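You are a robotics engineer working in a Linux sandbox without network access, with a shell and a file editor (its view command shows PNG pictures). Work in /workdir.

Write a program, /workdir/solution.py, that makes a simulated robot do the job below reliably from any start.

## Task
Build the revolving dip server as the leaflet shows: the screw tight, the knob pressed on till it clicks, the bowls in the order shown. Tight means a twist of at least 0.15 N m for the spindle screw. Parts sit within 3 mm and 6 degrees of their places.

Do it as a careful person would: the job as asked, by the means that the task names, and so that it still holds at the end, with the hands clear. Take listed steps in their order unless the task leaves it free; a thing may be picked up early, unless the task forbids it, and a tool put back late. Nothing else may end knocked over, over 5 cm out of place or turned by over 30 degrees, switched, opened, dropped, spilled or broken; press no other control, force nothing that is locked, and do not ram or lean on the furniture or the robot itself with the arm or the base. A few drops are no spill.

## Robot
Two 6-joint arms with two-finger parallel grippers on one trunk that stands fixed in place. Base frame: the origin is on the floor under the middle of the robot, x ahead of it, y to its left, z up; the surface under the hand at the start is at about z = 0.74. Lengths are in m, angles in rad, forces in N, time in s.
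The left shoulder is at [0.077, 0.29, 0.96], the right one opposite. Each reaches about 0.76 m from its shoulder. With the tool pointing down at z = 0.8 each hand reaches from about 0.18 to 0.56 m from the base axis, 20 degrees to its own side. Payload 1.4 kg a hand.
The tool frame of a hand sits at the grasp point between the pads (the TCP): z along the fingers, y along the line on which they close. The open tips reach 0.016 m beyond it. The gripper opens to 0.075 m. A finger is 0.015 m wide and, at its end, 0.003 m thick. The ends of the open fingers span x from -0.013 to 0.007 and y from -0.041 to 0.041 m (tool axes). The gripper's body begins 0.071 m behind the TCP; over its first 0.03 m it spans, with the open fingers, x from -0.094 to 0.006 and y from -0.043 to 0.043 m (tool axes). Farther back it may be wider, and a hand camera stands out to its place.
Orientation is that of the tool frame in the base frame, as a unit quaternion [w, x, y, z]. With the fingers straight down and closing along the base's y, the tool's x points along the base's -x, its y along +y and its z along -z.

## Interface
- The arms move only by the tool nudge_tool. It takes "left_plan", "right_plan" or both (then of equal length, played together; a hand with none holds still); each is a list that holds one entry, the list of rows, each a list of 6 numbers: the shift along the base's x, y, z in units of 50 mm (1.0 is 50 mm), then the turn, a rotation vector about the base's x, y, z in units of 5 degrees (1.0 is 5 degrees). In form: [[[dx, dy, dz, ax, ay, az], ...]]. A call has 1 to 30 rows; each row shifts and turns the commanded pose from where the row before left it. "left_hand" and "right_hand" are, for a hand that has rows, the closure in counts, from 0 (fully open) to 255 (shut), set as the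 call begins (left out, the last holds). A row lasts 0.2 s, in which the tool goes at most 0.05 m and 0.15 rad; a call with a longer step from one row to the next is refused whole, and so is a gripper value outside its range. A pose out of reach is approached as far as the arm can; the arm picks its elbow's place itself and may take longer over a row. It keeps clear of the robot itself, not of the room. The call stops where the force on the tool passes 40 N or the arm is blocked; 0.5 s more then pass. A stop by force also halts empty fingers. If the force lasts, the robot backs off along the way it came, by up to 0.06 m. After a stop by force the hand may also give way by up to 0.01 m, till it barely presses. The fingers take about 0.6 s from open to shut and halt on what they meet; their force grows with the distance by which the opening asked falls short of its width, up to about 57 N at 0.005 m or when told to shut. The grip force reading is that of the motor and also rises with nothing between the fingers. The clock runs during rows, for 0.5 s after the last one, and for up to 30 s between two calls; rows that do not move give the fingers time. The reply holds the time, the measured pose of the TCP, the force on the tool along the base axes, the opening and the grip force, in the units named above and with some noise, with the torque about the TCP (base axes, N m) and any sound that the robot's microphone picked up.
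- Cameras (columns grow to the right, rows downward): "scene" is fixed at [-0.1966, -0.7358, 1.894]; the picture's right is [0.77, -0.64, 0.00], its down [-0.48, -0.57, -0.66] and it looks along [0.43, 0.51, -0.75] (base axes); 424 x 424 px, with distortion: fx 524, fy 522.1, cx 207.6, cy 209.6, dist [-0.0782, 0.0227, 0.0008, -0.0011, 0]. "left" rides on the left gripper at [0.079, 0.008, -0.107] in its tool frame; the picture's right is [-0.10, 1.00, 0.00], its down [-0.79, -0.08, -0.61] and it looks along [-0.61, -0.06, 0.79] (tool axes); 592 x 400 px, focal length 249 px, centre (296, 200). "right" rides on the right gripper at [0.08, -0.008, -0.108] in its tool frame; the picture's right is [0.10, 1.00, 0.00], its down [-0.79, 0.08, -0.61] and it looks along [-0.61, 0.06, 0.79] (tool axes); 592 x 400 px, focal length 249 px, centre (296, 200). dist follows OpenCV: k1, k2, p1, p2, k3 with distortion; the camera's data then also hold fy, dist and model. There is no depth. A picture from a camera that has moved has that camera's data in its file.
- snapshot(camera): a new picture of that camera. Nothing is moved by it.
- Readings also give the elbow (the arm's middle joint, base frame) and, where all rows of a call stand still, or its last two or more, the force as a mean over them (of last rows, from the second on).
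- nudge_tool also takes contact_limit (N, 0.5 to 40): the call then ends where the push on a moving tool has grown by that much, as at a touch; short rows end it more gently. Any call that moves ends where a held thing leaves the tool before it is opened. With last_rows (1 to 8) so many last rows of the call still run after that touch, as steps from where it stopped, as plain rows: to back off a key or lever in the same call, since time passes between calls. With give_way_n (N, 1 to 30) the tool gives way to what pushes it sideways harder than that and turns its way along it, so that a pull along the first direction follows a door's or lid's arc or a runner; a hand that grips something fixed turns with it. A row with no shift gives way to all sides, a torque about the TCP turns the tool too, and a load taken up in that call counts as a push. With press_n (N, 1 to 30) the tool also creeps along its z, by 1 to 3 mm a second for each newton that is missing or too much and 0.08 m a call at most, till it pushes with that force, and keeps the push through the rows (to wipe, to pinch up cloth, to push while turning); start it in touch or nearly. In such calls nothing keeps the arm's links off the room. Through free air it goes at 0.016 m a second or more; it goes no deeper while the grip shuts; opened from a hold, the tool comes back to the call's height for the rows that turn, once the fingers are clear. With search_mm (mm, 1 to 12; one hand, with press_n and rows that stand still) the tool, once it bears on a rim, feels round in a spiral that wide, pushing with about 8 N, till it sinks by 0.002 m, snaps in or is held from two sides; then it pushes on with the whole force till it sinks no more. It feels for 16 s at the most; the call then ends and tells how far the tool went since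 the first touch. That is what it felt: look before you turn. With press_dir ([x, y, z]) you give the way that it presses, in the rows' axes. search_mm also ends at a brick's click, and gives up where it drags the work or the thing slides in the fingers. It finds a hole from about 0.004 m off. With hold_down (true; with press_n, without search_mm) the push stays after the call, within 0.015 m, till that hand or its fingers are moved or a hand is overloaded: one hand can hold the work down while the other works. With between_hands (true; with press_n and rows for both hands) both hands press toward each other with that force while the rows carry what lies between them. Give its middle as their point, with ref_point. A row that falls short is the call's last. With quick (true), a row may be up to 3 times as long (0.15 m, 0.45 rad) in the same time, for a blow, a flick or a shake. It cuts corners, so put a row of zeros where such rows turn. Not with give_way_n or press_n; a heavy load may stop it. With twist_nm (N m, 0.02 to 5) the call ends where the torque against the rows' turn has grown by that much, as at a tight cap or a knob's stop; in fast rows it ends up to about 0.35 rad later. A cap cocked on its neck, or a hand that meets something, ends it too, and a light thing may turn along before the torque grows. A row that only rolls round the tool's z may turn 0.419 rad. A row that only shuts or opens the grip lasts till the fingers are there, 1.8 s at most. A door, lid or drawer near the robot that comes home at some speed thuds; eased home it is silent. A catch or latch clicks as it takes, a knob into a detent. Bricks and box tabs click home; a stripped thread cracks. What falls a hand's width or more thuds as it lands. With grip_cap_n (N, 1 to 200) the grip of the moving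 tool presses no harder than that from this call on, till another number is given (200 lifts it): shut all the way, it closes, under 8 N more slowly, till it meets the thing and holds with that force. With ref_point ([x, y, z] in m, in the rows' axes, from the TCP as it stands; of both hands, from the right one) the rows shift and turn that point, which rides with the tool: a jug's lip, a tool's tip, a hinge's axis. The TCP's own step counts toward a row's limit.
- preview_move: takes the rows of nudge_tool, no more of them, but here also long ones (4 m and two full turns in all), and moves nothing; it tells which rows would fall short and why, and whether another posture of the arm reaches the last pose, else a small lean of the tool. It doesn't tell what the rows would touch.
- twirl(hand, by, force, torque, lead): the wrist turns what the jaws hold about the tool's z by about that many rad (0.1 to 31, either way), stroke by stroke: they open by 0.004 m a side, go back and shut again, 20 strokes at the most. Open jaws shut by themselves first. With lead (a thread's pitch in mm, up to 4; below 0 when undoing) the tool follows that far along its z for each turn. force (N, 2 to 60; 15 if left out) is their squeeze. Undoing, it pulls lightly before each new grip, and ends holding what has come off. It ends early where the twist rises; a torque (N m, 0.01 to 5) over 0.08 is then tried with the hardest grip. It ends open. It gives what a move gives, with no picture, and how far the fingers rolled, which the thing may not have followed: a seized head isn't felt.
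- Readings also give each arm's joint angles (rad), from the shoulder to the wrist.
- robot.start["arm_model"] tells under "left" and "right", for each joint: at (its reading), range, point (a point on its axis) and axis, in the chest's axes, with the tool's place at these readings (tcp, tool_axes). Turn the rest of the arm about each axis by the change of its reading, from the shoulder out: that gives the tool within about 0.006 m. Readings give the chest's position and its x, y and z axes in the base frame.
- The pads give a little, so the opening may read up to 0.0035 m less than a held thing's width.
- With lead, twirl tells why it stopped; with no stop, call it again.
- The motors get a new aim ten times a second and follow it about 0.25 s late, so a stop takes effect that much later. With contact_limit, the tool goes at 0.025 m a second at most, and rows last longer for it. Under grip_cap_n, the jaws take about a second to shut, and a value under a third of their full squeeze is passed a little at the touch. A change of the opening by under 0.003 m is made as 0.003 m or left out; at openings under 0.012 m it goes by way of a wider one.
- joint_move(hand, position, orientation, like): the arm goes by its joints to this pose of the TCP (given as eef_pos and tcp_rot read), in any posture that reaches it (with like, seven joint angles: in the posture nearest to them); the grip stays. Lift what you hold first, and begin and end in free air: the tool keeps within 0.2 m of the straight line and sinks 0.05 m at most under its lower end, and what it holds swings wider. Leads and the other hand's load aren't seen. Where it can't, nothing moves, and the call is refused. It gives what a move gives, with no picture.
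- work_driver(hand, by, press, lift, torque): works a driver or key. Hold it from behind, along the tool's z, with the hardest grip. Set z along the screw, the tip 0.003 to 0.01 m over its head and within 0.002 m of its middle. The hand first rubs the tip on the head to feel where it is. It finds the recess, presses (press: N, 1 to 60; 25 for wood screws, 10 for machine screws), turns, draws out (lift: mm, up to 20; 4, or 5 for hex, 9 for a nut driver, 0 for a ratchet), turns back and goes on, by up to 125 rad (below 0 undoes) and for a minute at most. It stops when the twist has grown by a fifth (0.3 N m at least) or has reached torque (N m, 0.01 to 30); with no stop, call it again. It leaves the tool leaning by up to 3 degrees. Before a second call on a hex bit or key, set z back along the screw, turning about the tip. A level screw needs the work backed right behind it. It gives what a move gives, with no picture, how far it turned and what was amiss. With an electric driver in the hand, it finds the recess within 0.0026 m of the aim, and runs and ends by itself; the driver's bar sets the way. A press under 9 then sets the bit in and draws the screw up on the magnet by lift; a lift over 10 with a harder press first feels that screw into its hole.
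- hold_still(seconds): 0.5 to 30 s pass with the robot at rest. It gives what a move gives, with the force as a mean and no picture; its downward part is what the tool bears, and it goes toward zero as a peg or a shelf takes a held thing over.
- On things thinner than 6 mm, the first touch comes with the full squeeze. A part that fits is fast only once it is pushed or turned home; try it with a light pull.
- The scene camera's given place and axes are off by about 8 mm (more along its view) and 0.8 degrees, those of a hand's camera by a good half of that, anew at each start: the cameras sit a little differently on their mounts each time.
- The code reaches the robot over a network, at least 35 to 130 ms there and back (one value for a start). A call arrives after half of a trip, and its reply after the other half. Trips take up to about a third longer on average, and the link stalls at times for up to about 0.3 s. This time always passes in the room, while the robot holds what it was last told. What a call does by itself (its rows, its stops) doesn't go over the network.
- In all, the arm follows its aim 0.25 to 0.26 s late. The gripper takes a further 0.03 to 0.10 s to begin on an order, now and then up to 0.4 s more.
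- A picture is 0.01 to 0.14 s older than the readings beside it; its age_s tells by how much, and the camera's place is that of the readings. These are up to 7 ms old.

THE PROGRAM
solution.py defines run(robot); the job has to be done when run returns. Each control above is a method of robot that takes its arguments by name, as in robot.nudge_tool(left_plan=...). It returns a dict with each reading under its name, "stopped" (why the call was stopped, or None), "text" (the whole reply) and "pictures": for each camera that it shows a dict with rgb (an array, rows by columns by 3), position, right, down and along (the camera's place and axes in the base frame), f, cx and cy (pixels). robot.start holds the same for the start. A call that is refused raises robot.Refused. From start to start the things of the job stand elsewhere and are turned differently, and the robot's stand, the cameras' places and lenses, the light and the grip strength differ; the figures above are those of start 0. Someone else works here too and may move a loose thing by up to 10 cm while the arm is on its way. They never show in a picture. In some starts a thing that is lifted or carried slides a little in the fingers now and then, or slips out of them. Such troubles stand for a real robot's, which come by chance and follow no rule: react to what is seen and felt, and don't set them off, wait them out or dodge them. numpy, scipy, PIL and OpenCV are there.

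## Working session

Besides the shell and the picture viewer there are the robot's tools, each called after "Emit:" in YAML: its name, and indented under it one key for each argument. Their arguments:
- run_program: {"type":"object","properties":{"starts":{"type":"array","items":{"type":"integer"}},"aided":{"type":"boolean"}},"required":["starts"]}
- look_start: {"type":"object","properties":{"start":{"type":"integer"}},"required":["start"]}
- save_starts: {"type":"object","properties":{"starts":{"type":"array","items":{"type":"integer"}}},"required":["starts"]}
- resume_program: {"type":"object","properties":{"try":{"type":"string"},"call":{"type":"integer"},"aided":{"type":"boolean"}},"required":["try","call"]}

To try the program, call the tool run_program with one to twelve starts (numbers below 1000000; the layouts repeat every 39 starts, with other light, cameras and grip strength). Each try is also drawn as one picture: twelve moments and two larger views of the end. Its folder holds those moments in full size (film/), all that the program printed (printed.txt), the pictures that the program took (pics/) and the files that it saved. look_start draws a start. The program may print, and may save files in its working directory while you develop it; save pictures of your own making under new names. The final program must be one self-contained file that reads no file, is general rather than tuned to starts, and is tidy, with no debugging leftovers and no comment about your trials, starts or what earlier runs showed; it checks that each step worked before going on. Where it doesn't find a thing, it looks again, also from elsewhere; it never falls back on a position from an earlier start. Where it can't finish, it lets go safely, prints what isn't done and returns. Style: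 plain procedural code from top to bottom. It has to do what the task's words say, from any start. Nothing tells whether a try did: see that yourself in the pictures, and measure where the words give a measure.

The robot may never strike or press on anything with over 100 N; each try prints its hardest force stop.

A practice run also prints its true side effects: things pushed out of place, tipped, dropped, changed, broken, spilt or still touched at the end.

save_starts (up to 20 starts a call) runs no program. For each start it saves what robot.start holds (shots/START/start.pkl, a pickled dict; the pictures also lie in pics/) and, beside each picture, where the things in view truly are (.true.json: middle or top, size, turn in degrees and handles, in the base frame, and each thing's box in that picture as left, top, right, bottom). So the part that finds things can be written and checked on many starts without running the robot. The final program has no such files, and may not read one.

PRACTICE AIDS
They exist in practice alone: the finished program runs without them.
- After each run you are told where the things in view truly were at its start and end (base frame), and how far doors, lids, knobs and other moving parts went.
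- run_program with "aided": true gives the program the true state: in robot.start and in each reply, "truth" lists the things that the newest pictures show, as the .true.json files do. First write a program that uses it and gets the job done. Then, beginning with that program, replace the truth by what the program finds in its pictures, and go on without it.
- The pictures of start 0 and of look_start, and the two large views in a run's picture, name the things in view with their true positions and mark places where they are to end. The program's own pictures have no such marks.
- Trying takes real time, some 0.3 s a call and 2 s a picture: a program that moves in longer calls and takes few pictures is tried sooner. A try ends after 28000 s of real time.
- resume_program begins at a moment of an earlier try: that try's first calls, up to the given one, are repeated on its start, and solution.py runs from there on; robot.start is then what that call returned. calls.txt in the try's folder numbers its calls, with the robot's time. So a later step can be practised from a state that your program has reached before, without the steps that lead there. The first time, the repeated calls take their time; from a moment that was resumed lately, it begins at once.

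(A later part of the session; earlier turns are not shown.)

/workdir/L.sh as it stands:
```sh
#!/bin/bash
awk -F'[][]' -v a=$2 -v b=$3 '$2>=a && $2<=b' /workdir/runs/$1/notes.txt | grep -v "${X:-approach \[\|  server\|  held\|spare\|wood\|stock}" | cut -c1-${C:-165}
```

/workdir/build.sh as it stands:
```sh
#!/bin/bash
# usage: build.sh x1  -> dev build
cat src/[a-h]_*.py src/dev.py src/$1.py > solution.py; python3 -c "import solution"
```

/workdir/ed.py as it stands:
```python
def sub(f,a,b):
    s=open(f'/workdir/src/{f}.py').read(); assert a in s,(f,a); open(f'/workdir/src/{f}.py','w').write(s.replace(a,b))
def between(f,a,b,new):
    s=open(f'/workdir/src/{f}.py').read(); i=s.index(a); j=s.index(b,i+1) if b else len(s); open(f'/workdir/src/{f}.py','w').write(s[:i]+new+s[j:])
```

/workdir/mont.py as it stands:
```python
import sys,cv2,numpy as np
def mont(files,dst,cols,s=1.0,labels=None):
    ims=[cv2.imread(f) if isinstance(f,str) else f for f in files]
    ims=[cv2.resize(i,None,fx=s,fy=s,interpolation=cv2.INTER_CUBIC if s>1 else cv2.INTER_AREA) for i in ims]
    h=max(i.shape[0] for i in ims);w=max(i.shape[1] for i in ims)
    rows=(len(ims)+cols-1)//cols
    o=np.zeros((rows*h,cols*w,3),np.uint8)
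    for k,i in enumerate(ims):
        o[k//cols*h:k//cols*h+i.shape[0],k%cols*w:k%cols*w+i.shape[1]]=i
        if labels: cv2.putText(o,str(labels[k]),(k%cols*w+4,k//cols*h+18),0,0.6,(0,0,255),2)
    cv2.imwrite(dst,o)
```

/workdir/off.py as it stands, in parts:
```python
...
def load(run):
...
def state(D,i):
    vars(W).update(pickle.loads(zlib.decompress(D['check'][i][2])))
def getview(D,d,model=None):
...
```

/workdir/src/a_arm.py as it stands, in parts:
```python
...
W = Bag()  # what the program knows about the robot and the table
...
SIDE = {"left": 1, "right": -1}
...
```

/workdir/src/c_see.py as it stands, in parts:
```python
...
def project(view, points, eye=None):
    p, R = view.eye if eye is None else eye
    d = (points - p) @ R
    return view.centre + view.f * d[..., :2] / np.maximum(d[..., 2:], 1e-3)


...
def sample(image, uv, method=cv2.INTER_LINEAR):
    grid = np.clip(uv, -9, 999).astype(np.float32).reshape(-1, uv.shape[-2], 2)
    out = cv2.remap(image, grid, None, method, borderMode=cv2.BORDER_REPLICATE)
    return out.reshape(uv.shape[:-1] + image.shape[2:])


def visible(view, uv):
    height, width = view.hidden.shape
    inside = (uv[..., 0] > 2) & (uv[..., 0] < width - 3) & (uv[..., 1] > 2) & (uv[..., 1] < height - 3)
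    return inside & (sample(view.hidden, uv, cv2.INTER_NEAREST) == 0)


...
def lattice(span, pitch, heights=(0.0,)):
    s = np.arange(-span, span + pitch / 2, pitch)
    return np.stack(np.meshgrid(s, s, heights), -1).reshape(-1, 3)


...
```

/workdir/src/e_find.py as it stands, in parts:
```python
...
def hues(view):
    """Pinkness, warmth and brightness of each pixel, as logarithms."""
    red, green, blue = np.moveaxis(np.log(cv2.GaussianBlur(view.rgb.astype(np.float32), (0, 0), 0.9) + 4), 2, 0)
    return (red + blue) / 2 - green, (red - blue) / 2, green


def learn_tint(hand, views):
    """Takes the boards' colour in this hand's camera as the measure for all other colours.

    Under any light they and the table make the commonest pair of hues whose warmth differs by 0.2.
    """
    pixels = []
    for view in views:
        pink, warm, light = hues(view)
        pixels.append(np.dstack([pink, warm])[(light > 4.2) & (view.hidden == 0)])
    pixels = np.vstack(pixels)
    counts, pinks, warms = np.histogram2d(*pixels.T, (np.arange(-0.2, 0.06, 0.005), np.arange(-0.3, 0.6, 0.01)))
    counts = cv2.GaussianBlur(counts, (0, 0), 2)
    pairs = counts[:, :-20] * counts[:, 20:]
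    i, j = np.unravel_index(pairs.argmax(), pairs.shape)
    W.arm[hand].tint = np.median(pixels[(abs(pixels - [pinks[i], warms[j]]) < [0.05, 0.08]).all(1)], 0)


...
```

Emit:
save_starts:
  starts: [1020,1021,1022,1023,1024,1025,1026,1027,1028,1029,1030,1031,1032,1033,1034,1035,1036,1037,1038,1039]

```text
shots/1020: start.pkl, pics/000_scene.true.json, pics/000_right.true.json, pics/000_left.true.json
shots/1021: start.pkl, pics/000_scene.true.json, pics/000_right.true.json, pics/000_left.true.json
shots/1022: start.pkl, pics/000_scene.true.json, pics/000_right.true.json, pics/000_left.true.json
shots/1023: start.pkl, pics/000_scene.true.json, pics/000_right.true.json, pics/000_left.true.json
shots/1024: start.pkl, pics/000_scene.true.json, pics/000_right.true.json, pics/000_left.true.json
shots/1025: start.pkl, pics/000_scene.true.json, pics/000_right.true.json, pics/000_left.true.json
shots/1026: start.pkl, pics/000_scene.true.json, pics/000_right.true.json, pics/000_left.true.json
shots/1027: start.pkl, pics/000_scene.true.json, pics/000_right.true.json, pics/000_left.true.json
shots/1028: start.pkl, pics/000_scene.true.json, pics/000_right.true.json, pics/000_left.true.json
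shots/1029: start.pkl, pics/000_scene.true.json, pics/000_right.true.json, pics/000_left.true.json
shots/1030: start.pkl, pics/000_scene.true.json, pics/000_right.true.json, pics/000_left.true.json
shots/1031: start.pkl, pics/000_scene.true.json, pics/000_right.true.json, pics/000_left.true.json
shots/1032: start.pkl, pics/000_scene.true.json, pics/000_right.true.json, pics/000_left.true.json
shots/1033: start.pkl, pics/000_scene.true.json, pics/000_right.true.json, pics/000_left.true.json
shots/1034: start.pkl, pics/000_scene.true.json, pics/000_right.true.json, pics/000_left.true.json
shots/1035: start.pkl, pics/000_scene.true.json, pics/000_right.true.json, pics/000_left.true.json
shots/1036: start.pkl, pics/000_scene.true.json, pics/000_right.true.json, pics/000_left.true.json
shots/1037: start.pkl, pics/000_scene.true.json, pics/000_right.true.json, pics/000_left.true.json
shots/1038: start.pkl, pics/000_scene.true.json, pics/000_right.true.json, pics/000_left.true.json
shots/1039: start.pkl, pics/000_scene.true.json, pics/000_right.true.json, pics/000_left.true.json
```

Emit:
save_starts:
  starts: [1040,1041,1042,1043,1044,1045,1046,1047,1048,1049,1050,1051,1052,1053,1054,1055,1056,1057,1058,1059]

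```text
shots/1040: start.pkl, pics/000_scene.true.json, pics/000_right.true.json, pics/000_left.true.json
shots/1041: start.pkl, pics/000_scene.true.json, pics/000_right.true.json, pics/000_left.true.json
shots/1042: start.pkl, pics/000_scene.true.json, pics/000_right.true.json, pics/000_left.true.json
shots/1043: start.pkl, pics/000_scene.true.json, pics/000_right.true.json, pics/000_left.true.json
shots/1044: start.pkl, pics/000_scene.true.json, pics/000_right.true.json, pics/000_left.true.json
shots/1045: start.pkl, pics/000_scene.true.json, pics/000_right.true.json, pics/000_left.true.json
shots/1046: start.pkl, pics/000_scene.true.json, pics/000_right.true.json, pics/000_left.true.json
shots/1047: start.pkl, pics/000_scene.true.json, pics/000_right.true.json, pics/000_left.true.json
shots/1048: start.pkl, pics/000_scene.true.json, pics/000_right.true.json, pics/000_left.true.json
shots/1049: start.pkl, pics/000_scene.true.json, pics/000_right.true.json, pics/000_left.true.json
shots/1050: start.pkl, pics/000_scene.true.json, pics/000_right.true.json, pics/000_left.true.json
shots/1051: start.pkl, pics/000_scene.true.json, pics/000_right.true.json, pics/000_left.true.json
shots/1052: start.pkl, pics/000_scene.true.json, pics/000_right.true.json, pics/000_left.true.json
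shots/1053: start.pkl, pics/000_scene.true.json, pics/000_right.true.json, pics/000_left.true.json
shots/1054: start.pkl, pics/000_scene.true.json, pics/000_right.true.json, pics/000_left.true.json
shots/1055: start.pkl, pics/000_scene.true.json, pics/000_right.true.json, pics/000_left.true.json
shots/1056: start.pkl, pics/000_scene.true.json, pics/000_right.true.json, pics/000_left.true.json
shots/1057: start.pkl, pics/000_scene.true.json, pics/000_right.true.json, pics/000_left.true.json
shots/1058: start.pkl, pics/000_scene.true.json, pics/000_right.true.json, pics/000_left.true.json
shots/1059: start.pkl, pics/000_scene.true.json, pics/000_right.true.json, pics/000_left.true.json
```

```bash
cd /workdir && cat > cast.py <<'EOF'
from off import *
rows=[]
for d in sorted(glob.glob('shots/*'),key=lambda s:int(s.split('/')[1])):
    n=int(d.split('/')[1]); S=pickle.load(open(d+'/start.pkl','rb'))
    for h in SIDE:
        rgb=S['pictures'][h]['rgb']; v=Bag(rgb=rgb); pink,warm,light=hues(v)
        m=(light>4.2); m[275:]=False
        px=np.dstack([pink,warm,light])[m]
        c,ps,ws=np.histogram2d(px[:,0],px[:,1],(np.arange(-0.2,0.06,0.005),np.arange(-0.3,0.6,0.01))); c=cv2.GaussianBlur(c,(0,0),2); b=c[:,:-20]*c[:,20:]
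        i,j=np.unravel_index(b.argmax(),b.shape); sel=(abs(px[:,:2]-[ps[i],ws[j]])<[.05,.08]).all(1); t=np.median(px[sel],0)
        g=rgb.astype(np.float32).mean(2); noise=np.median(abs(g-cv2.medianBlur(g,3))[20:120]).item(); noise=np.mean(np.minimum(abs(g-cv2.GaussianBlur(g,(0,0),1))[330:390,250:340],6))
        gr=np.hypot(*np.gradient(cv2.GaussianBlur(g,(0,0),.5))); gr2=np.hypot(*np.gradient(cv2.GaussianBlur(g,(0,0),2)))
        sharp=np.percentile(gr,99.5)/np.percentile(gr2,99.5)
        rows.append((n,h[0],t[0],t[1],np.exp(t[2]),(rgb[:275].max(2)>250).mean(),noise,sharp))
for k,name in enumerate(['pink','warm','board green','saturated','noise','sharp']):
    R=sorted(rows,key=lambda r:r[2+k]); f=lambda r:'%d%s %.3g'%(r[0],r[1],r[2+k])
    print(name,'LOW',[f(r) for r in R[:7]],'med %.3g'%R[len(R)//2][2+k],'HIGH',[f(r) for r in R[-7:]])
EOF
python3 cast.py
```

```text
pink LOW ['1058l -0.0999', '9l -0.0985', '1050l -0.098', '1037l -0.0938', '22l -0.0936', '15l -0.0933', '9r -0.0917'] med -0.0684 HIGH ['35r -0.0431', '32r -0.0429', '6l -0.0399', '1040r -0.0382', '19r -0.0241', '1037r -0.00313', '1000r 0.0138']
warm LOW ['9r -0.0704', '1024l -0.054', '1045l -0.0373', '32l -0.0338', '27r -0.0291', '1051r -0.0288', '27l -0.0256'] med 0.0385 HIGH ['1034l 0.0949', '1r 0.0997', '1009r 0.104', '1028l 0.107', '23r 0.117', '1038l 0.121', '1034r 0.145']
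board green LOW ['1001l 127', '1011r 130', '1008l 130', '1040l 132', '1042l 132', '1031l 134', '23l 135'] med 174 HIGH ['34r 222', '1027r 224', '1022l 226', '32r 227', '38l 229', '1041r 231', '25r 258']
saturated LOW ['2l 0', '6r 0', '13r 0', '18l 0', '18r 0', '21l 0', '22r 0'] med 0.00772 HIGH ['32r 0.22', '7r 0.229', '1022l 0.231', '8r 0.239', '1036r 0.268', '1027r 0.298', '25r 0.394']
noise LOW ['29r 0.801', '1052r 1.02', '1018r 1.08', '1051l 1.12', '1044r 1.13', '1058r 1.14', '1035r 1.23'] med 1.79 HIGH ['27l 2.36', '1050r 2.38', '24r 2.38', '9l 2.39', '16l 2.45', '1027l 2.54', '1016l 2.62']
sharp LOW ['1010r 1.71', '1043r 1.73', '36r 1.74', '22r 1.75', '30r 1.75', '0r 1.78', '15l 1.78'] med 2.34 HIGH ['1016r 2.9', '15r 2.91', '34l 2.93', '1043l 2.95', '1042l 2.95', '21l 2.96', '7l 2.97']
```

```bash
cd /workdir && python3 - <<'EOF'
import cv2
from mont import mont
L=['1000/right','1037/right','25/right','1027/right','1001/left','1011/right','1034/right','1024/left','1010/right']
ims=[cv2.imread('shots/%s/pics/000_%s.png'%tuple(l.split('/')))[:290] for l in L]
mont(ims,'v/a.png',3,0.8,L)
EOF
```

```text
(no output)
```

View /workdir/v/a.png

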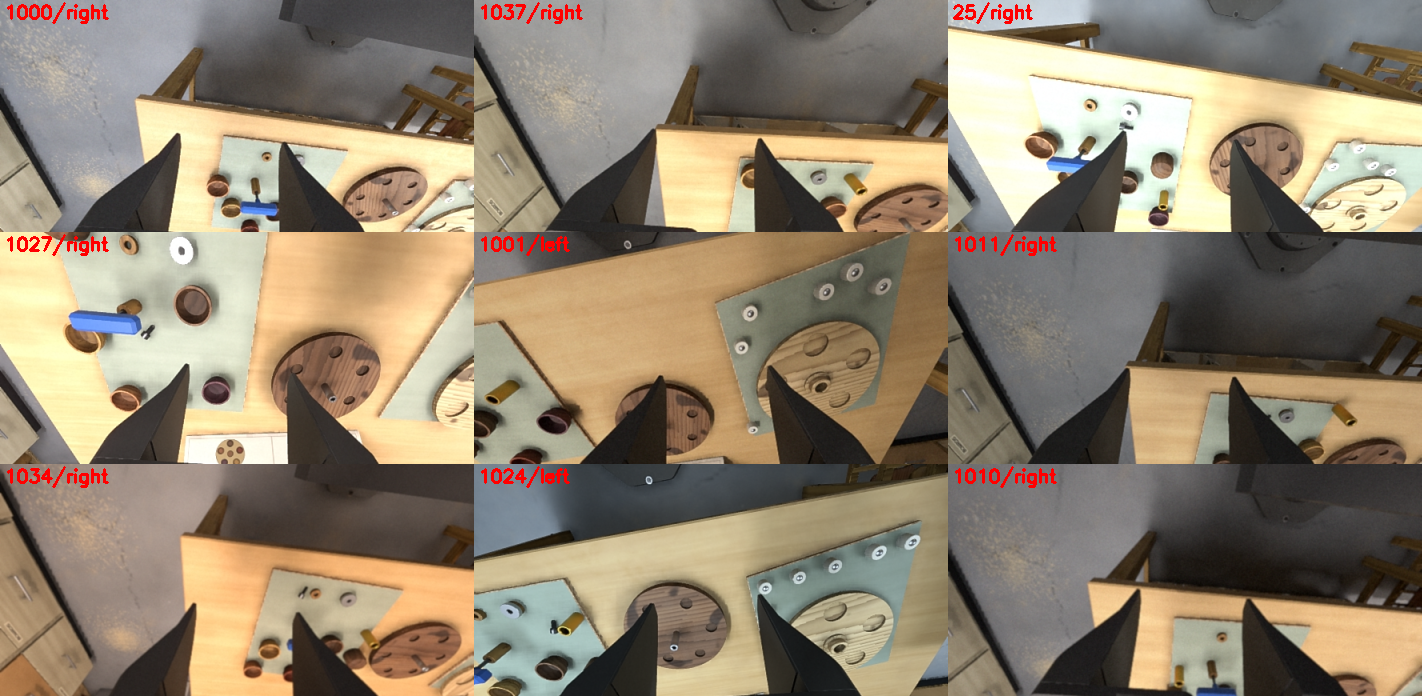

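```bash
cd /workdir && cat > ed1.py <<'EOF'
from ed import *
sub('e_find','''    pixels = []
    for view in views:
        pink, warm, light = hues(view)
        pixels.append(np.dstack([pink, warm])[(light > 4.2) & (view.hidden == 0)])
    pixels = np.vstack(pixels)
''','''    points, pixels = W.middle + [0, 0.25 * SIDE[hand], 0] + lattice(0.22, 0.004), []
    for view in views:
        uv = project(view, points)
        pixels.append(sample(np.dstack(hues(view)[:2]), uv)[visible(view, uv)])
    pixels = np.vstack(pixels)
''')
EOF
python3 ed1.py; cat > tn3.py <<'EOF'
from off import *
out=[]
for r in sorted(os.path.basename(r) for a in sys.argv[1:] for r in glob.glob('runs/'+a)):
    D=load(r)
    state(D,0); n0=D['check'][0][0]; D['models']={h:W.arm[h].model for h in SIDE}
    for h in SIDE:
        V=[getview(D,d) for d in D['views'] if 'look_about' in d['tag'] and d['n']<=n0 and d['hand']==h][-9:]
        old=W.arm[h].tint; learn_tint(h,V); out.append('%s%s %d,%d'%(r[9:],h[0],*((W.arm[h].tint-old)*1e3).round()))
print('; '.join(out))
EOF
python3 tn3.py '030*' '029*' '026*' '027*'; ./build.sh xf
```

```text
15l -2,-1; 15r -1,-3; 19l 0,0; 19r 7,-2; 23l -1,1; 23r 1,0; 38l 1,-4; 38r 5,-21; 9l -1,-1; 9r -1,-7; 78l -1,0; 78r -1,-2; 80l -1,0; 80r 0,0; 82l 0,1; 82r 0,0; 83l 0,0; 83r 0,0; 84l -1,0; 84r 0,0; 47l 0,0; 47r 0,0; 49l -1,0; 49r 0,-1; 51l -1,-1; 51r -2,-2; 53l -11,65; 53r 0,0; 55l -1,0; 55r -1,-2; 57l -1,3; 57r 0,0; 59l -2,2; 59r 0,-1; 53l -22,66; 53r 0,0; 64l -1,1; 64r 0,0; 67l -2,0; 67r -1,-2; 68l 0,0; 68r 0,0; 70l -1,0; 70r -1,-1; 72l -1,0; 72r 0,-3; 73l -3,-2; 73r -1,-2
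```

Emit:
run_program:
  starts: [25,1027,1001,1034,1024,1010,1000]
  aided: true

```text
start 25: the program ran to its end; ended at 1393 s after 889 calls; force stops 0; side effects: none; picture: runs/034_start25/film.png
truly, at the start (base frame, m): server base middle [0.495, -0.037, 0.772], turned -151.0 degrees; ball glide middle [0.467, 0.129, 0.759], turned -149.0 degrees; ball glide middle [0.405, 0.382, 0.759], turned 43.0 degrees; ball glide middle [0.463, 0.266, 0.759], turned 100.0 degrees; ball glide middle [0.61, 0.142, 0.759], turned -77.0 degrees; ball glide middle [0.416, 0.154, 0.759], turned 163.0 degrees; ball glide middle [0.452, 0.214, 0.759], turned -163.0 degrees; spindle bush middle [0.613, -0.229, 0.772], turned -8.0 degrees; server top middle [0.601, 0.281, 0.765], turned -85.0 degrees; stepped washer middle [0.405, -0.31, 0.759], turned -90.0 degrees; walnut dip bowl middle [0.572, -0.317, 0.764], turned -23.0 degrees; cherry dip bowl middle [0.495, -0.477, 0.764], turned -12.0 degrees; purpleheart dip bowl middle [0.683, -0.236, 0.764], turned -133.0 degrees; oak dip bowl middle [0.57, -0.435, 0.764], turned -90.0 degrees; padauk dip bowl middle [0.655, -0.369, 0.764], turned 24.0 degrees; spindle screw middle [0.44, -0.317, 0.754], turned 136.0 degrees
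truly, at the end (base frame, m): server base middle [0.429, 0.016, 0.772], turned -152.0 degrees; server top middle [0.429, 0.016, 0.791], turned -132.0 degrees; stepped washer middle [0.428, 0.017, 0.81], turned -64.0 degrees; walnut dip bowl middle [0.461, 0.09, 0.796], turned 22.0 degrees; cherry dip bowl middle [0.37, 0.07, 0.796], turned 81.0 degrees; purpleheart dip bowl middle [0.36, -0.023, 0.796], turned -89.0 degrees; oak dip bowl middle [0.446, -0.061, 0.796], turned -77.0 degrees; padauk dip bowl middle [0.508, 0.009, 0.796], turned 84.0 degrees; spindle screw middle [0.429, 0.016, 0.809], turned 117.0 degrees; dome knob middle [0.429, 0.016, 0.814], turned -54.0 degrees; blue tee hex key middle [0.482, -0.39, 0.797], turned -90.0 degrees; second server parts board middle [0.53, -0.34, 0.764], turned -90.0 degrees; first server parts board middle [0.564, 0.273, 0.744], turned -85.0 degrees; workshop drawing middle [0.39, 0.78, 0.88], its own corners [[0.478, 0.686, 0.88], [0.449, 0.894, 0.88], [0.302, 0.874, 0.88], [0.331, 0.666, 0.88]], 100% lying open; finishing pyramid middle [0.619, 0.657, 0.9], turned 90.0 degrees
The dip server is built.

start 1027: the program ran to its end; ended at 1705 s after 1063 calls; force stops 0; side effects: none; picture: runs/034_start1027/film.png
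truly, at the start (base frame, m): server base middle [0.452, -0.049, 0.772], turned 3.0 degrees; ball glide middle [0.196, 0.203, 0.751], turned 91.0 degrees; ball glide middle [0.242, 0.307, 0.759], turned -90.0 degrees; ball glide middle [0.242, 0.25, 0.759], turned -90.0 degrees; ball glide middle [0.275, 0.173, 0.759], turned 36.0 degrees; ball glide middle [0.222, 0.123, 0.759], turned -72.0 degrees; ball glide middle [0.275, 0.128, 0.759], turned 80.0 degrees; spindle bush middle [0.225, -0.374, 0.772], turned -162.0 degrees; server top middle [0.433, 0.302, 0.765], turned -96.0 degrees; stepped washer middle [0.257, -0.304, 0.759], turned -91.0 degrees; walnut dip bowl middle [0.321, -0.291, 0.764], turned -28.0 degrees; cherry dip bowl middle [0.505, -0.433, 0.764], turned -91.0 degrees; purpleheart dip bowl middle [0.473, -0.257, 0.764], turned 51.0 degrees; oak dip bowl middle [0.38, -0.466, 0.764], turned 4.0 degrees; padauk dip bowl middle [0.506, -0.343, 0.764], turned -91.0 degrees; spindle screw middle [0.37, -0.371, 0.754], turned -168.0 degrees
truly, at the end (base frame, m): server base middle [0.392, 0.01, 0.772], turned 4.0 degrees; server top middle [0.393, 0.011, 0.791], turned -143.0 degrees; walnut dip bowl middle [0.438, 0.077, 0.796], turned 78.0 degrees; cherry dip bowl middle [0.344, 0.075, 0.796], turned -12.0 degrees; purpleheart dip bowl middle [0.317, -0.016, 0.796], turned 92.0 degrees; oak dip bowl middle [0.394, -0.069, 0.796], turned 49.0 degrees; padauk dip bowl middle [0.469, -0.012, 0.796], turned -61.0 degrees; dome knob middle [0.393, 0.011, 0.815], turned -163.0 degrees; blue tee hex key middle [0.332, -0.385, 0.797], turned -91.0 degrees; second server parts board middle [0.381, -0.336, 0.764], turned -91.0 degrees; first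 server parts board middle [0.38, 0.25, 0.744], turned -90.0 degrees; finishing pyramid middle [0.469, 0.657, 0.9], turned 90.0 degrees; workshop drawing middle [0.24, 0.78, 0.88], its own corners [[0.328, 0.686, 0.88], [0.299, 0.894, 0.88], [0.152, 0.874, 0.88], [0.181, 0.666, 0.88]], 100% lying open; oiled cherry cheese board middle [0.297, 0.758, 0.688], turned 89.0 degrees
The dip server is built.

start 1001: the program ran to its end; ended at 1318 s after 885 calls; force stops 0; side effects: none; picture: runs/034_start1001/film.png
truly, at the start (base frame, m): server base middle [0.573, 0.133, 0.772], turned -12.0 degrees; ball glide middle [0.366, 0.523, 0.759], turned 150.0 degrees; ball glide middle [0.34, 0.476, 0.759], turned -81.0 degrees; ball glide middle [0.359, 0.44, 0.759], turned -113.0 degrees; ball glide middle [0.622, 0.324, 0.759], turned 151.0 degrees; ball glide middle [0.37, 0.328, 0.759], turned 5.0 degrees; ball glide middle [0.422, 0.311, 0.759], turned -81.0 degrees; spindle bush middle [0.424, -0.104, 0.772], turned 178.0 degrees; server top middle [0.522, 0.452, 0.765], turned -81.0 degrees; stepped washer middle [0.355, -0.16, 0.759], turned -90.0 degrees; walnut dip bowl middle [0.484, -0.208, 0.764], turned 0.0 degrees; cherry dip bowl middle [0.547, -0.304, 0.764], turned 51.0 degrees; purpleheart dip bowl middle [0.507, -0.065, 0.764], turned -58.0 degrees; oak dip bowl middle [0.367, -0.325, 0.764], turned 94.0 degrees; padauk dip bowl middle [0.605, -0.195, 0.764], turned -90.0 degrees; spindle screw middle [0.397, -0.248, 0.754], turned -18.0 degrees
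truly, at the end (base frame, m): server base middle [0.419, 0.053, 0.772], turned 16.0 degrees; server top middle [0.419, 0.053, 0.791], turned -124.0 degrees; walnut dip bowl middle [0.441, 0.131, 0.796], turned 106.0 degrees; cherry dip bowl middle [0.352, 0.098, 0.796], turned 82.0 degrees; purpleheart dip bowl middle [0.357, 0.004, 0.796], turned 16.0 degrees; oak dip bowl middle [0.446, -0.023, 0.796], turned 154.0 degrees; padauk dip bowl middle [0.499, 0.057, 0.796], turned -89.0 degrees; dome knob middle [0.419, 0.053, 0.815], turned 159.0 degrees; blue tee hex key middle [0.433, -0.241, 0.797], turned -80.0 degrees; first server parts board middle [0.485, 0.441, 0.744], turned -81.0 degrees; second server parts board middle [0.48, -0.19, 0.764], turned -90.0 degrees
The dip server is built.

start 1034: the program ran to its end; ended at 1236 s after 835 calls; force stops 0; side effects: none; picture: runs/034_start1034/film.png
truly, at the start (base frame, m): server base middle [0.494, -0.011, 0.772], turned -86.0 degrees; ball glide middle [0.389, 0.33, 0.759], turned -28.0 degrees; ball glide middle [0.407, 0.223, 0.759], turned -144.0 degrees; ball glide middle [0.429, 0.296, 0.759], turned -14.0 degrees; ball glide middle [0.434, 0.405, 0.759], turned 131.0 degrees; ball glide middle [0.338, 0.237, 0.759], turned 144.0 degrees; ball glide middle [0.393, 0.183, 0.759], turned -93.0 degrees; spindle bush middle [0.441, -0.166, 0.772], turned 14.0 degrees; server top middle [0.575, 0.282, 0.765], turned -2.0 degrees; stepped washer middle [0.353, -0.254, 0.759], turned -93.0 degrees; walnut dip bowl middle [0.477, -0.243, 0.764], turned 12.0 degrees; cherry dip bowl middle [0.597, -0.416, 0.764], turned 129.0 degrees; purpleheart dip bowl middle [0.639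, -0.198, 0.764], turned 95.0 degrees; oak dip bowl middle [0.511, -0.388, 0.764], turned -93.0 degrees; padauk dip bowl middle [0.6, -0.303, 0.764], turned -93.0 degrees; spindle screw middle [0.348, -0.349, 0.754], turned 106.0 degrees
truly, at the end (base frame, m): server base middle [0.414, 0.04, 0.772], turned -87.0 degrees; server top middle [0.414, 0.04, 0.791], turned -33.0 degrees; stepped washer middle [0.414, 0.04, 0.81], turned -89.0 degrees; walnut dip bowl middle [0.41, 0.12, 0.796], turned 101.0 degrees; cherry dip bowl middle [0.337, 0.061, 0.796], turned -156.0 degrees; purpleheart dip bowl middle [0.371, -0.026, 0.796], turned 123.0 degrees; oak dip bowl middle [0.465, -0.022, 0.796], turned -65.0 degrees; padauk dip bowl middle [0.489, 0.068, 0.796], turned -28.0 degrees; spindle screw middle [0.414, 0.04, 0.809], turned 2.0 degrees; dome knob middle [0.414, 0.04, 0.815], turned 25.0 degrees; blue tee hex key middle [0.425, -0.338, 0.797], turned -93.0 degrees; second server parts board middle [0.476, -0.291, 0.764], turned -93.0 degrees; first server parts board middle [0.482, 0.296, 0.744], turned -93.0 degrees
The dip server is built.

start 1024: the program ran to its end; ended at 1201 s after 813 calls; force stops 0; side effects: none; picture: runs/034_start1024/film.png
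truly, at the start (base frame, m): server base middle [0.507, 0.111, 0.772], turned 91.0 degrees; ball glide middle [0.4, 0.512, 0.759], turned -81.0 degrees; ball glide middle [0.408, 0.465, 0.759], turned -35.0 degrees; ball glide middle [0.419, 0.399, 0.759], turned -81.0 degrees; ball glide middle [0.429, 0.342, 0.759], turned -81.0 degrees; ball glide middle [0.438, 0.285, 0.759], turned -81.0 degrees; ball glide middle [0.493, 0.291, 0.759], turned -81.0 degrees; spindle bush middle [0.443, -0.063, 0.772], turned 121.0 degrees; server top middle [0.592, 0.433, 0.765], turned -81.0 degrees; stepped washer middle [0.405, -0.16, 0.759], turned -90.0 degrees; walnut dip bowl middle [0.543, -0.165, 0.764], turned -168.0 degrees; cherry dip bowl middle [0.687, -0.275, 0.764], turned -160.0 degrees; purpleheart dip bowl middle [0.655, -0.105, 0.764], turned -90.0 degrees; oak dip bowl middle [0.588, -0.307, 0.764], turned 21.0 degrees; padauk dip bowl middle [0.655, -0.195, 0.764], turned -90.0 degrees; spindle screw middle [0.453, -0.114, 0.754], turned 102.0 degrees
truly, at the end (base frame, m): server base middle [0.425, 0.065, 0.772], turned 103.0 degrees; server top middle [0.425, 0.066, 0.791], turned -126.0 degrees; stepped washer middle [0.425, 0.066, 0.81], turned -66.0 degrees; walnut dip bowl middle [0.45, 0.142, 0.796], turned -78.0 degrees; cherry dip bowl middle [0.362, 0.113, 0.796], turned -99.0 degrees; purpleheart dip bowl middle [0.361, 0.02, 0.796], turned -62.0 degrees; oak dip bowl middle [0.45, -0.01, 0.796], turned 34.0 degrees; padauk dip bowl middle [0.505, 0.066, 0.796], turned -46.0 degrees; spindle screw middle [0.425, 0.065, 0.809], turned -29.0 degrees; dome knob middle [0.425, 0.066, 0.815], turned 113.0 degrees; blue tee hex key middle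 [0.482, -0.24, 0.797], turned -90.0 degrees; first server parts board middle [0.555, 0.421, 0.744], turned -81.0 degrees; second server parts board middle [0.53, -0.19, 0.764], turned -90.0 degrees
The dip server is built.

start 1010: the program ran to its end; ended at 1588 s after 1052 calls; force stops 0; side effects: none; picture: runs/034_start1010/film.png
truly, at the start (base frame, m): server base middle [0.595, -0.044, 0.772], turned 86.0 degrees; ball glide middle [0.431, 0.347, 0.759], turned -78.0 degrees; ball glide middle [0.424, 0.31, 0.759], turned -89.0 degrees; ball glide middle [0.442, 0.259, 0.759], turned 121.0 degrees; ball glide middle [0.426, 0.195, 0.759], turned -89.0 degrees; ball glide middle [0.443, 0.116, 0.759], turned -36.0 degrees; ball glide middle [0.482, 0.136, 0.759], turned -89.0 degrees; spindle bush middle [0.506, -0.467, 0.772], turned 168.0 degrees; server top middle [0.601, 0.261, 0.765], turned -89.0 degrees; stepped washer middle [0.405, -0.319, 0.759], turned -89.0 degrees; walnut dip bowl middle [0.571, -0.351, 0.764], turned -89.0 degrees; cherry dip bowl middle [0.689, -0.469, 0.764], turned -175.0 degrees; purpleheart dip bowl middle [0.599, -0.259, 0.764], turned -174.0 degrees; oak dip bowl middle [0.588, -0.472, 0.764], turned 156.0 degrees; padauk dip bowl middle [0.656, -0.349, 0.764], turned -89.0 degrees; spindle screw middle [0.461, -0.272, 0.754], turned 131.0 degrees
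truly, at the end (base frame, m): server base middle [0.443, -0.004, 0.772], turned 46.0 degrees; spindle bush middle [0.443, -0.004, 0.784], turned -174.0 degrees; server top middle [0.443, -0.003, 0.791], turned -135.0 degrees; stepped washer middle [0.444, -0.004, 0.81], turned -5.0 degrees; walnut dip bowl middle [0.48, 0.069, 0.799], turned 31.0 degrees; cherry dip bowl middle [0.387, 0.054, 0.796], turned -116.0 degrees; purpleheart dip bowl middle [0.372, -0.038, 0.796], turned -134.0 degrees; oak dip bowl middle [0.455, -0.082, 0.796], turned 169.0 degrees; padauk dip bowl middle [0.522, -0.015, 0.796], turned -59.0 degrees; spindle screw middle [0.443, -0.004, 0.809], turned 107.0 degrees; dome knob middle [0.443, -0.003, 0.815], turned 11.0 degrees; blue tee hex key middle [0.484, -0.398, 0.797], turned -89.0 degrees; second server parts board middle [0.531, -0.347, 0.764], turned -89.0 degrees; first server parts board middle [0.563, 0.255, 0.744], turned -89.0 degrees
The dip server is built.

start 1000: the program ran to its end; ended at 1335 s after 876 calls; force stops 0; side effects: none; picture: runs/034_start1000/film.png
truly, at the start (base frame, m): server base middle [0.495, -0.037, 0.772], turned -151.0 degrees; ball glide middle [0.467, 0.129, 0.759], turned -149.0 degrees; ball glide middle [0.405, 0.382, 0.759], turned 43.0 degrees; ball glide middle [0.463, 0.266, 0.759], turned 100.0 degrees; ball glide middle [0.61, 0.142, 0.759], turned -77.0 degrees; ball glide middle [0.416, 0.154, 0.759], turned 163.0 degrees; ball glide middle [0.452, 0.214, 0.759], turned -163.0 degrees; spindle bush middle [0.613, -0.229, 0.772], turned -8.0 degrees; server top middle [0.601, 0.281, 0.765], turned -85.0 degrees; stepped washer middle [0.405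, -0.31, 0.759], turned -90.0 degrees; walnut dip bowl middle [0.572, -0.317, 0.764], turned -23.0 degrees; cherry dip bowl middle [0.495, -0.477, 0.764], turned -12.0 degrees; purpleheart dip bowl middle [0.683, -0.236, 0.764], turned -133.0 degrees; oak dip bowl middle [0.57, -0.435, 0.764], turned -90.0 degrees; padauk dip bowl middle [0.655, -0.369, 0.764], turned 24.0 degrees; spindle screw middle [0.44, -0.317, 0.754], turned 136.0 degrees
truly, at the end (base frame, m): server base middle [0.424, 0.011, 0.772], turned -160.0 degrees; server top middle [0.424, 0.011, 0.791], turned -129.0 degrees; stepped washer middle [0.424, 0.011, 0.81], turned -61.0 degrees; walnut dip bowl middle [0.453, 0.087, 0.796], turned 43.0 degrees; cherry dip bowl middle [0.362, 0.063, 0.796], turned 81.0 degrees; purpleheart dip bowl middle [0.357, -0.032, 0.796], turned -89.0 degrees; oak dip bowl middle [0.445, -0.066, 0.796], turned -79.0 degrees; padauk dip bowl middle [0.504, 0.007, 0.796], turned 85.0 degrees; spindle screw middle [0.424, 0.011, 0.809], turned 66.0 degrees; dome knob middle [0.424, 0.011, 0.815], turned -37.0 degrees; blue tee hex key middle [0.482, -0.39, 0.797], turned -90.0 degrees; second server parts board middle [0.53, -0.34, 0.764], turned -90.0 degrees; first server parts board middle [0.564, 0.273, 0.744], turned -85.0 degrees; workshop drawing middle [0.39, 0.78, 0.88], its own corners [[0.478, 0.686, 0.88], [0.449, 0.894, 0.88], [0.302, 0.874, 0.88], [0.331, 0.666, 0.88]], 100% lying open; finishing pyramid middle [0.619, 0.657, 0.9], turned 90.0 degrees
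The dip server is built.
```

```bash
cd /workdir; N=60 python3 rep.py '034*'; ./L.sh 034_start1010 930 1060 | grep -vE "approach" | cut -c1-180 | tail -60
```

```text
034_start25 | The dip server is built. | [889] 99s strokes ['160', '39', '41', '104'] 6.29 snap
     117:dragged [0.4151 0.0202 0.74 ] [0.4161 0.0152 0; 429:stage screw 
034_start1000 | The dip server is built. | [876] 94s strokes ['174', '174', '94', '29'] 7.13 snap
     117:dragged [0.4102 0.0142 0.74 ] [0.4108 0.0101 0; 143:SLIPPED glide [0.4801 0.0375 0.7689]; 406:stage screw 
034_start1001 | The dip server is built. | [885] 103s strokes ['175', '174', '139', '22'] 5.78 snap
     117:dragged [0.4069 0.0576 0.74 ] [0.4049 0.0595 0; 429:stage knob; 724:NOT TAKEN [6.5 0.2 6.2] 0.0667; 820:stage bowl 
034_start1010 | The dip server is built. | [1052] 117s strokes ['87', '173', '68', '9'] 6.61 snap
     116:dragged [0.4008 0.0015 0.74 ] [0.4212 0.0009 0; 323:NO WAY bush []; 323:SEARCH bush; 381:NO WAY bush []; 381:SEARCH bush; 549:stage screw; 955:retry bowl 
034_start1024 | The dip server is built. | [813] 94s strokes ['174', '174', '119', '11'] 5.72 snap
     116:dragged [0.4166 0.0669 0.74 ] [0.4149 0.0671 0; 408:stage screw 
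034_start1027 | The dip server is built. | [1063] 161s strokes ['118', '128', '67', '69'] 6.40 snap
     120:dragged [0.3797 0.012 0.74 ] [0.3842 0.0063 0.; 220:refind glide NONE; 220:SEARCH glide; 342:!  ["right : row 3 (row 3:  meet the robot's body; short by 0.015 m an; 343:!  ['right : row 6 (row 6: joint 4 at its end (1 is at the shoulder); ; 344:!  ["right : row 4 (row 4:  meet the robot's body; short by 0.016 m an; 347:!  ["right : row 3 (row 3:  meet the robot's body; short by 0.019 m an; 348:!  ["right : row 6 (row 6: the arm can't take that pose from this post; 349:!  ["right : row 3 (row 3:  meet the robot's body; short by 0.022 m an; 350:!  ["right : row 5 (row 5: the arm can't take that pose from this post; 350:stage glide; 386:stage glide; 406:stage glide; 937:SLIPPED bowl [ 0.4804 -0.4283 0.844 ]; 939:SEARCH bowl 
034_start1034 | The dip server is built. | [835] 103s strokes ['70', '33', '35', '38'] 5.82 snap
     119:dragged [0.4142 0.0451 0.74 ] [0.4144 0.0395 0; 408:stage screw 
[931]    hover bowl err [-5.5 -2.6 -0.4] tilt 1 0 z [0.791, 0.823] believed [-0.6 -0.4 12.2] true [-0.1  1.8 12.5]
[933]    lowered right [363.6 -49.  809.1] F [-2.8, -3.0, 4.6] w 0.0506 gf 15.6000
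[935]    lowered bowl err [-6.3 -3.7 -0.8] tilt 6 4 z [0.781, 0.817] believed [ 0.4 -1.7  4.8] true [2.6 1.1 5.6]
[940]    hover bowl err [-5.7 -3.8  0.1] tilt 2 1 z [0.789, 0.821] believed [-0.5 -0.3 10.9] true [ 0.7  1.9 10.8]
[943]    hover bowl err [-5.8 -2.7 -0. ] tilt 1 1 z [0.792, 0.823] believed [-0.1 -2.1 12.8] true [ 0.8 -0.5 12.8]
[948]    hover bowl err [-5.1 -3.4 -0.5] tilt 1 0 z [0.791, 0.822] believed [-2.9 -3.1 12.5] true [-2.3 -1.4 12.9]
[951]    hover bowl err [-4.9 -3.5 -0.8] tilt 1 1 z [0.792, 0.823] believed [-1.7 -1.1 13.5] true [-1.3  0.8 14.3]
[953]    lowered right [363.2 -47.4 806.1] F [-1.2, -1.1, 3.7] w 0.0506 gf 16.1000
[955]    lowered bowl err [-6.1 -2.6 -2. ] tilt 0 0 z [0.781, 0.811] believed [-0.3 -0.8  0.8] true [1.  1.7 2.8]
[960]    sits 0.90 129 0.80 [ 0.7 -0.2  0. ] [-0.017 -0.001  0.001]
[960]    released bowl err [-5.1 -2.6 -2. ] tilt 0 0 z [0.781, 0.811]
[960] ===== 18 bowl t=1452 mem 373 cpu 112
[960] move bowl right 11.2 [ 0.683 -0.477  0.749] [-15.  45.  45.  45.   0.] None
[965]    refind 0.81 133 [ 0.8 -0.  -0. ] [  1. -13.]
[965]    refind bowl err [-5.2 -8.3  0. ] tilt 0 1 z [0.749, 0.779]
[970]    shut right [ 676.2 -473.5  778.4] F [0.4, 0.1, 1.9] w 0.0529 gf 16.1000
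[970]    grasp [-1.1 -1.8 -1.5]
[974]    lifted bowl err [-5.2 -8.6  1.7] tilt 2 3 z [0.77, 0.802]
[982]    hover bowl err [-4.8 -1.3 -0.5] tilt 1 1 z [0.794, 0.825] believed [-0.8 -2.  12.4] true [-1.1 -1.1 12.9]
[984]    lowered right [375.8  46.2 808.7] F [0.5, 0.1, 3.1] w 0.0529 gf 16.4000
[986]    lowered bowl err [-3.4 -0.2 -1.4] tilt 0 1 z [0.781, 0.811] believed [ 0.8  1.7 -0.7] true [-0.3  1.6  0.7]
[991]    sits 0.73 97 0.95 [ 0.1  0.6 -1.6] [-0.022  0.002  0.008]
[991]    released bowl err [-3.4 -0.2 -1.4] tilt 0 1 z [0.781, 0.811]
[991] ===== 19 bowl t=1498 mem 373 cpu 113
[991] move bowl right 5.5 [ 0.564 -0.358  0.748] [-75.  25.  45.  25.   0.] None
[996]    refind 0.80 131 [-0.1  0.3  0.4] [  0. -99.]
[996]    refind bowl err [-6.8 -7.2 -1. ] tilt 0 0 z [0.749, 0.779]
[1002]    shut right [ 563.4 -353.2  780.8] F [-3.7, -0.3, 1.1] w 0.0527 gf 16.1000
[1002]    grasp [-0.3 -0.4  0.1]
[1006]    lifted bowl err [-5.9 -6.9  0.7] tilt 2 2 z [0.767, 0.799]
[1015]    hover bowl err [-5.  -3.  -1.2] tilt 0 1 z [0.792, 0.822] believed [-2.  -1.9 10.6] true [-2.1 -0.7 11.8]
[1020]    hover bowl err [-5.1 -2.8 -1.4] tilt 1 0 z [0.794, 0.825] believed [-0.7  0.5 13.3] true [-0.8  1.5 14.8]
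[1025]    hover bowl err [-5.1 -3.3 -0.4] tilt 0 1 z [0.791, 0.822] believed [-2.  -2.2 10.4] true [-2.1 -0.7 10.8]
[1030]    hover bowl err [-4.5 -2.4 -1.6] tilt 1 0 z [0.796, 0.827] believed [-0.3  1.7 15.6] true [-1.1  2.5 17.1]
[1032]    lowered right [471.   65.9 816.4] F [2.4, 0.6, 5.6] w 0.0527 gf 15.7000
[1034]    lowered bowl err [-4.8 -1.7 -1.7] tilt 1 1 z [0.786, 0.817] believed [1.3 4.3 4.4] true [0.7 4.5 6.1]
[1039]    sits 0.93 129 0.99 [0.6 3.2 2.6] [0.148 0.007 0.008]
[1039]    released bowl err [-4.8  1.3  0.3] tilt 10 1 z [0.778, 0.82]
[1042]    sits 0.82 90 1.00 [0.4 2.  2.8] [ 0.116  0.005 -0.   ]
[1045]    sits 0.80 53 0.97 [0.2 0.9 3.1] [0.077 0.007 0.006]
[1048]    sits 0.96 45 1.00 [ 0.3  0.8 -1.2] [-0.011  0.006  0.001]
[1048]    sits 0.78 134 0.78 [-1.1 -0.6  0.3] [-0.002  0.012  0.008]
[1048]    sits 0.95 114 1.00 [-0.4  0.6 -0.8] [-0.01  -0.013 -0.003]
[1048]    sits 0.87 108 1.00 [-0.5  0.3 -2.3] [-0.02  -0.005 -0.004]
[1048]    sits 0.84 92 1.00 [0.3 2.1 2.8] [ 0.117 -0.    -0.005]
[1051]    sits 0.80 49 0.99 [0.3 0.8 3.6] [0.069 0.005 0.003]
[1052] real time 1826.2953 mem 373 cpu 117
```

```bash
cd /workdir && cat > sv.py <<'EOF'
import re,glob,sys,collections,numpy as np
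V=lambda s:np.array([float(x) for x in s.split()])
S=collections.defaultdict(list); Lw=collections.defaultdict(list)
for f in sorted(glob.glob('runs/02[5-9]*/notes.txt')+glob.glob('runs/03*/notes.txt')):
    kind=None
    for l in open(f):
        m=re.match(r'\[(\d+)\] move (\w+)',l)
        if m: kind=m[2]; first=True
        m=re.match(r'\[(\d+)\] +sits (\S+) (\d+) (\S+) \[([^\]]*)\] \[([^\]]*)\]',l)
        if m and kind:
            d,r=V(m[5]),V(m[6]); S[kind,'close' if first else 'above'].append((float(m[2]),int(m[3]),np.hypot(*d[:2]),d[2],np.degrees(np.hypot(*r[:2])),f[5:-10]+':'+m[1])); first=False
        m=re.match(r'\[(\d+)\] +lowered (\w+) err.*z \[(\S+), (\S+)\] believed \[([^\]]*)\] true \[([^\]]*)\]',l)
        if m: b,t=V(m[5]),V(m[6]); Lw[m[2]].append((np.hypot(*b[:2]),b[2],np.hypot(*t[:2]),t[2],float(m[3]),f[5:-10]+':'+m[1]))
for k,v in sorted(S.items()):
    v=[x for x in v if x[0]>.5 and 'start53' not in x[5]]; a=np.array([x[:5] for x in v]); q=lambda c,p:np.percentile(a[:,c],p).round(1)
    print(k,len(v),'lat',q(2,[50,95,99,100]),'z',q(3,[0,1,50,95,99,100]),'tilt',q(4,[50,95,99,100]))
    print('     worst',[(x[5][1:],x[1],round(x[3],1),round(x[4],1)) for x in sorted(v,key=lambda x:-x[4])[:5]])
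v=Lw['bowl']; print('bowl believed lat,h | true lat,h, foot')
for x in sorted(v,key=lambda x:x[1]):
    if x[1]<4.6 and (x[0]>2.6 or x[1]>2.8): print('  %.1f %.1f | %.1f %.1f %.3f'%x[:5],x[5])
print(len(v))
EOF
python3 sv.py | sed 's/np.float64//g'
```

```text
('bowl', 'above') 177 lat [0.5 1.1 1.5 2.1] z [-2.3 -2.  -0.3  1.8  2.9  3.6] tilt [0.4 1.6 5.  6.7]
     worst [('34_start1010:1048', 92, (2.8), (6.7)), ('34_start1010:1042', 90, (2.8), (6.7)), ('34_start1010:1045', 53, (3.1), (4.4)), ('29_start51:843', 140, (1.8), (4.2)), ('34_start1010:1051', 49, (3.6), (4.0))]
('bowl', 'close') 171 lat [0.8 1.5 1.9 3.3] z [-1.6 -1.5 -0.5  1.   1.8  3. ] tilt [0.3 1.3 3.6 8.5]
     worst [('34_start1010:1039', 129, (2.6), (8.5)), ('29_start51:840', 142, (3.0), (5.6)), ('27_start80:1080', 29, (0.2), (2.7)), ('29_start57:817', 96, (-0.5), (2.3)), ('30_start73:698', 53, (-0.7), (1.7))]
('bush', 'above') 237 lat [0.3 0.6 0.7 0.9] z [-2.1 -1.8  0.9  1.6  1.8  1.8] tilt [0.4 0.9 1.3 3. ]
     worst [('26_start15:371', 51, (-1.0), (3.0)), ('25_start36:362', 53, (-1.4), (1.4)), ('34_start1034:340', 53, (-1.8), (1.3)), ('26_start38:771', 50, (-1.4), (1.2)), ('27_start83:346', 51, (-0.8), (1.2))]
('bush', 'close') 34 lat [0.4 0.9 1.  1. ] z [-2.7 -2.6 -1.1 -0.3  0.   0.2] tilt [0.7 1.6 1.7 1.8]
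     worst [('27_start84:350', 81, (0.2), (1.8)), ('29_start51:359', 66, (-0.6), (1.7)), ('29_start59:366', 67, (-0.9), (1.6)), ('26_start23:358', 81, (-0.5), (1.4)), ('26_start19:463', 62, (-0.3), (1.2))]
('glide', 'above') 20 lat [0.3 0.4 0.5 0.6] z [-1.1 -0.8  0.8  1.4  1.6  1.7] tilt [0.3 0.5 1.2 1.4]
     worst [('26_start38:993', 42, (-1.1), (1.4)), ('26_start23:218', 38, (0.6), (0.5)), ('27_start80:152', 19, (0.4), (0.4)), ('29_start59:197', 37, (0.7), (0.4)), ('26_start38:993', 34, (0.8), (0.4))]
('glide', 'close') 203 lat [0.3 0.7 0.9 1.3] z [-1.7 -1.1  1.2  1.9  2.2  2.5] tilt [0.4 0.9 1.1 1.4]
     worst [('34_start1000:301', 39, (-0.1), (1.4)), ('30_start68:151', 40, (2.2), (1.2)), ('34_start25:189', 38, (1.0), (1.1)), ('29_start55:228', 39, (1.4), (1.1)), ('30_start73:213', 38, (0.8), (1.1))]
('knob', 'close') 34 lat [0.3 0.6 0.8 0.9] z [-2.2 -1.7  0.   0.5  0.6  0.7] tilt [0.3 1.  1.8 2.2]
     worst [('26_start23:812', 103, (0.7), (2.2)), ('34_start1034:674', 89, (-0.6), (1.1)), ('25_start26:884', 85, (-0.6), (0.9)), ('29_start59:747', 85, (-0.5), (0.8)), ('34_start1024:649', 90, (-0.4), (0.7))]
('screw', 'above') 35 lat [0.3 0.7 0.8 0.8] z [0.  0.  0.4 0.9 1.3 1.5] tilt [0.4 0.7 0.7 0.8]
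     worst [('25_start26:847', 20, (0.2), (0.8)), ('30_start68:714', 18, (0.8), (0.7)), ('27_start80:703', 23, (0.3), (0.7)), ('27_start83:551', 12, (0.8), (0.6)), ('34_start1000:654', 21, (0.9), (0.6))]
('screw', 'close') 34 lat [0.3 0.7 0.8 0.9] z [-1.3 -1.   0.2  1.8  2.   2. ] tilt [0.5 1.1 1.2 1.2]
     worst [('27_start80:495', 22, (2.0), (1.2)), ('30_start68:548', 18, (1.5), (1.1)), ('26_start9:504', 18, (2.0), (1.0)), ('26_start23:573', 29, (0.1), (1.0)), ('29_start47:523', 23, (0.0), (0.9))]
('washer', 'above') 6 lat [0.5 0.8 0.8 0.8] z [-1.  -1.   0.4  0.5  0.5  0.5] tilt [0.9 2.4 2.6 2.7]
     worst [('26_start38:1073', 41, (-1.0), (2.7)), ('29_start57:427', 40, (0.5), (1.4)), ('29_start59:443', 48, (0.5), (0.9)), ('26_start15:470', 43, (0.4), (0.9)), ('27_start84:427', 49, (-0.6), (0.6))]
('washer', 'close') 34 lat [0.6 1.  1.4 1.6] z [-1.1 -1.   0.6  1.7  1.8  1.8] tilt [2.  2.7 4.6 5.5]
     worst [('26_start38:1070', 47, (-0.3), (5.5)), ('30_start72:414', 49, (-0.8), (2.7)), ('30_start73:424', 60, (0.8), (2.7)), ('30_start67:416', 49, (0.6), (2.5)), ('34_start25:429', 55, (-0.4), (2.4))]
bowl believed lat,h | true lat,h, foot
  10.4 -1.3 | 0.6 2.6 0.780 027_start82:931
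  4.2 -1.0 | 3.6 -0.0 0.781 025_start7:1181
  4.3 -0.5 | 3.3 -0.7 0.781 025_start26:914
  4.1 -0.2 | 4.0 -1.0 0.781 034_start1001:711
  5.0 -0.0 | 3.3 0.8 0.781 029_start51:899
  5.1 0.1 | 4.1 1.0 0.781 030_start70:865
  3.9 0.3 | 2.6 1.0 0.781 029_start51:924
  5.5 2.3 | 2.9 4.4 0.781 027_start82:946
  6.3 2.8 | 2.1 4.6 0.785 027_start82:918
  0.6 2.9 | 0.7 2.1 0.780 028_start83:1014
  1.5 3.0 | 17.2 7.6 0.786 027_start80:1075
  9.1 3.1 | 9.0 7.2 0.786 027_start80:1041
  4.7 3.2 | 2.8 3.9 0.785 027_start80:982
  6.2 3.2 | 2.6 5.2 0.785 027_start80:997
  4.5 3.3 | 2.3 4.2 0.785 027_start82:893
  0.6 3.3 | 0.7 3.5 0.784 027_start84:833
  0.7 3.5 | 1.4 3.4 0.784 025_start7:1081
  1.3 3.5 | 3.6 3.8 0.785 026_start15:920
  1.1 3.5 | 1.9 4.5 0.785 027_start82:739
  4.0 3.5 | 2.9 5.2 0.783 030_start64:797
  3.6 3.5 | 2.9 3.9 0.784 030_start64:877
  2.8 3.5 | 3.5 3.4 0.784 030_start68:914
  0.8 3.7 | 2.8 5.3 0.785 026_start23:901
  1.5 3.8 | 1.2 4.3 0.785 034_start1000:867
  1.2 3.9 | 0.9 3.9 0.785 027_start84:803
  5.2 4.0 | 4.3 7.1 0.786 027_start80:1026
  5.8 4.1 | 8.8 8.1 0.786 027_start80:1061
  3.7 4.1 | 0.5 5.2 0.784 027_start82:872
  0.8 4.2 | 1.2 4.9 0.785 025_start7:1114
  0.8 4.2 | 0.7 4.3 0.784 027_start82:832
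  6.8 4.2 | 5.7 6.1 0.786 029_start49:1070
  2.5 4.2 | 0.3 4.8 0.784 029_start49:1125
  3.9 4.3 | 4.0 6.8 0.786 027_start80:1006
  1.3 4.4 | 1.4 4.3 0.784 025_start7:1147
  2.5 4.4 | 1.8 3.7 0.779 029_start51:835
  4.5 4.4 | 4.6 6.1 0.786 034_start1010:1034
  5.6 4.5 | 2.9 6.0 0.781 029_start49:922
217
```

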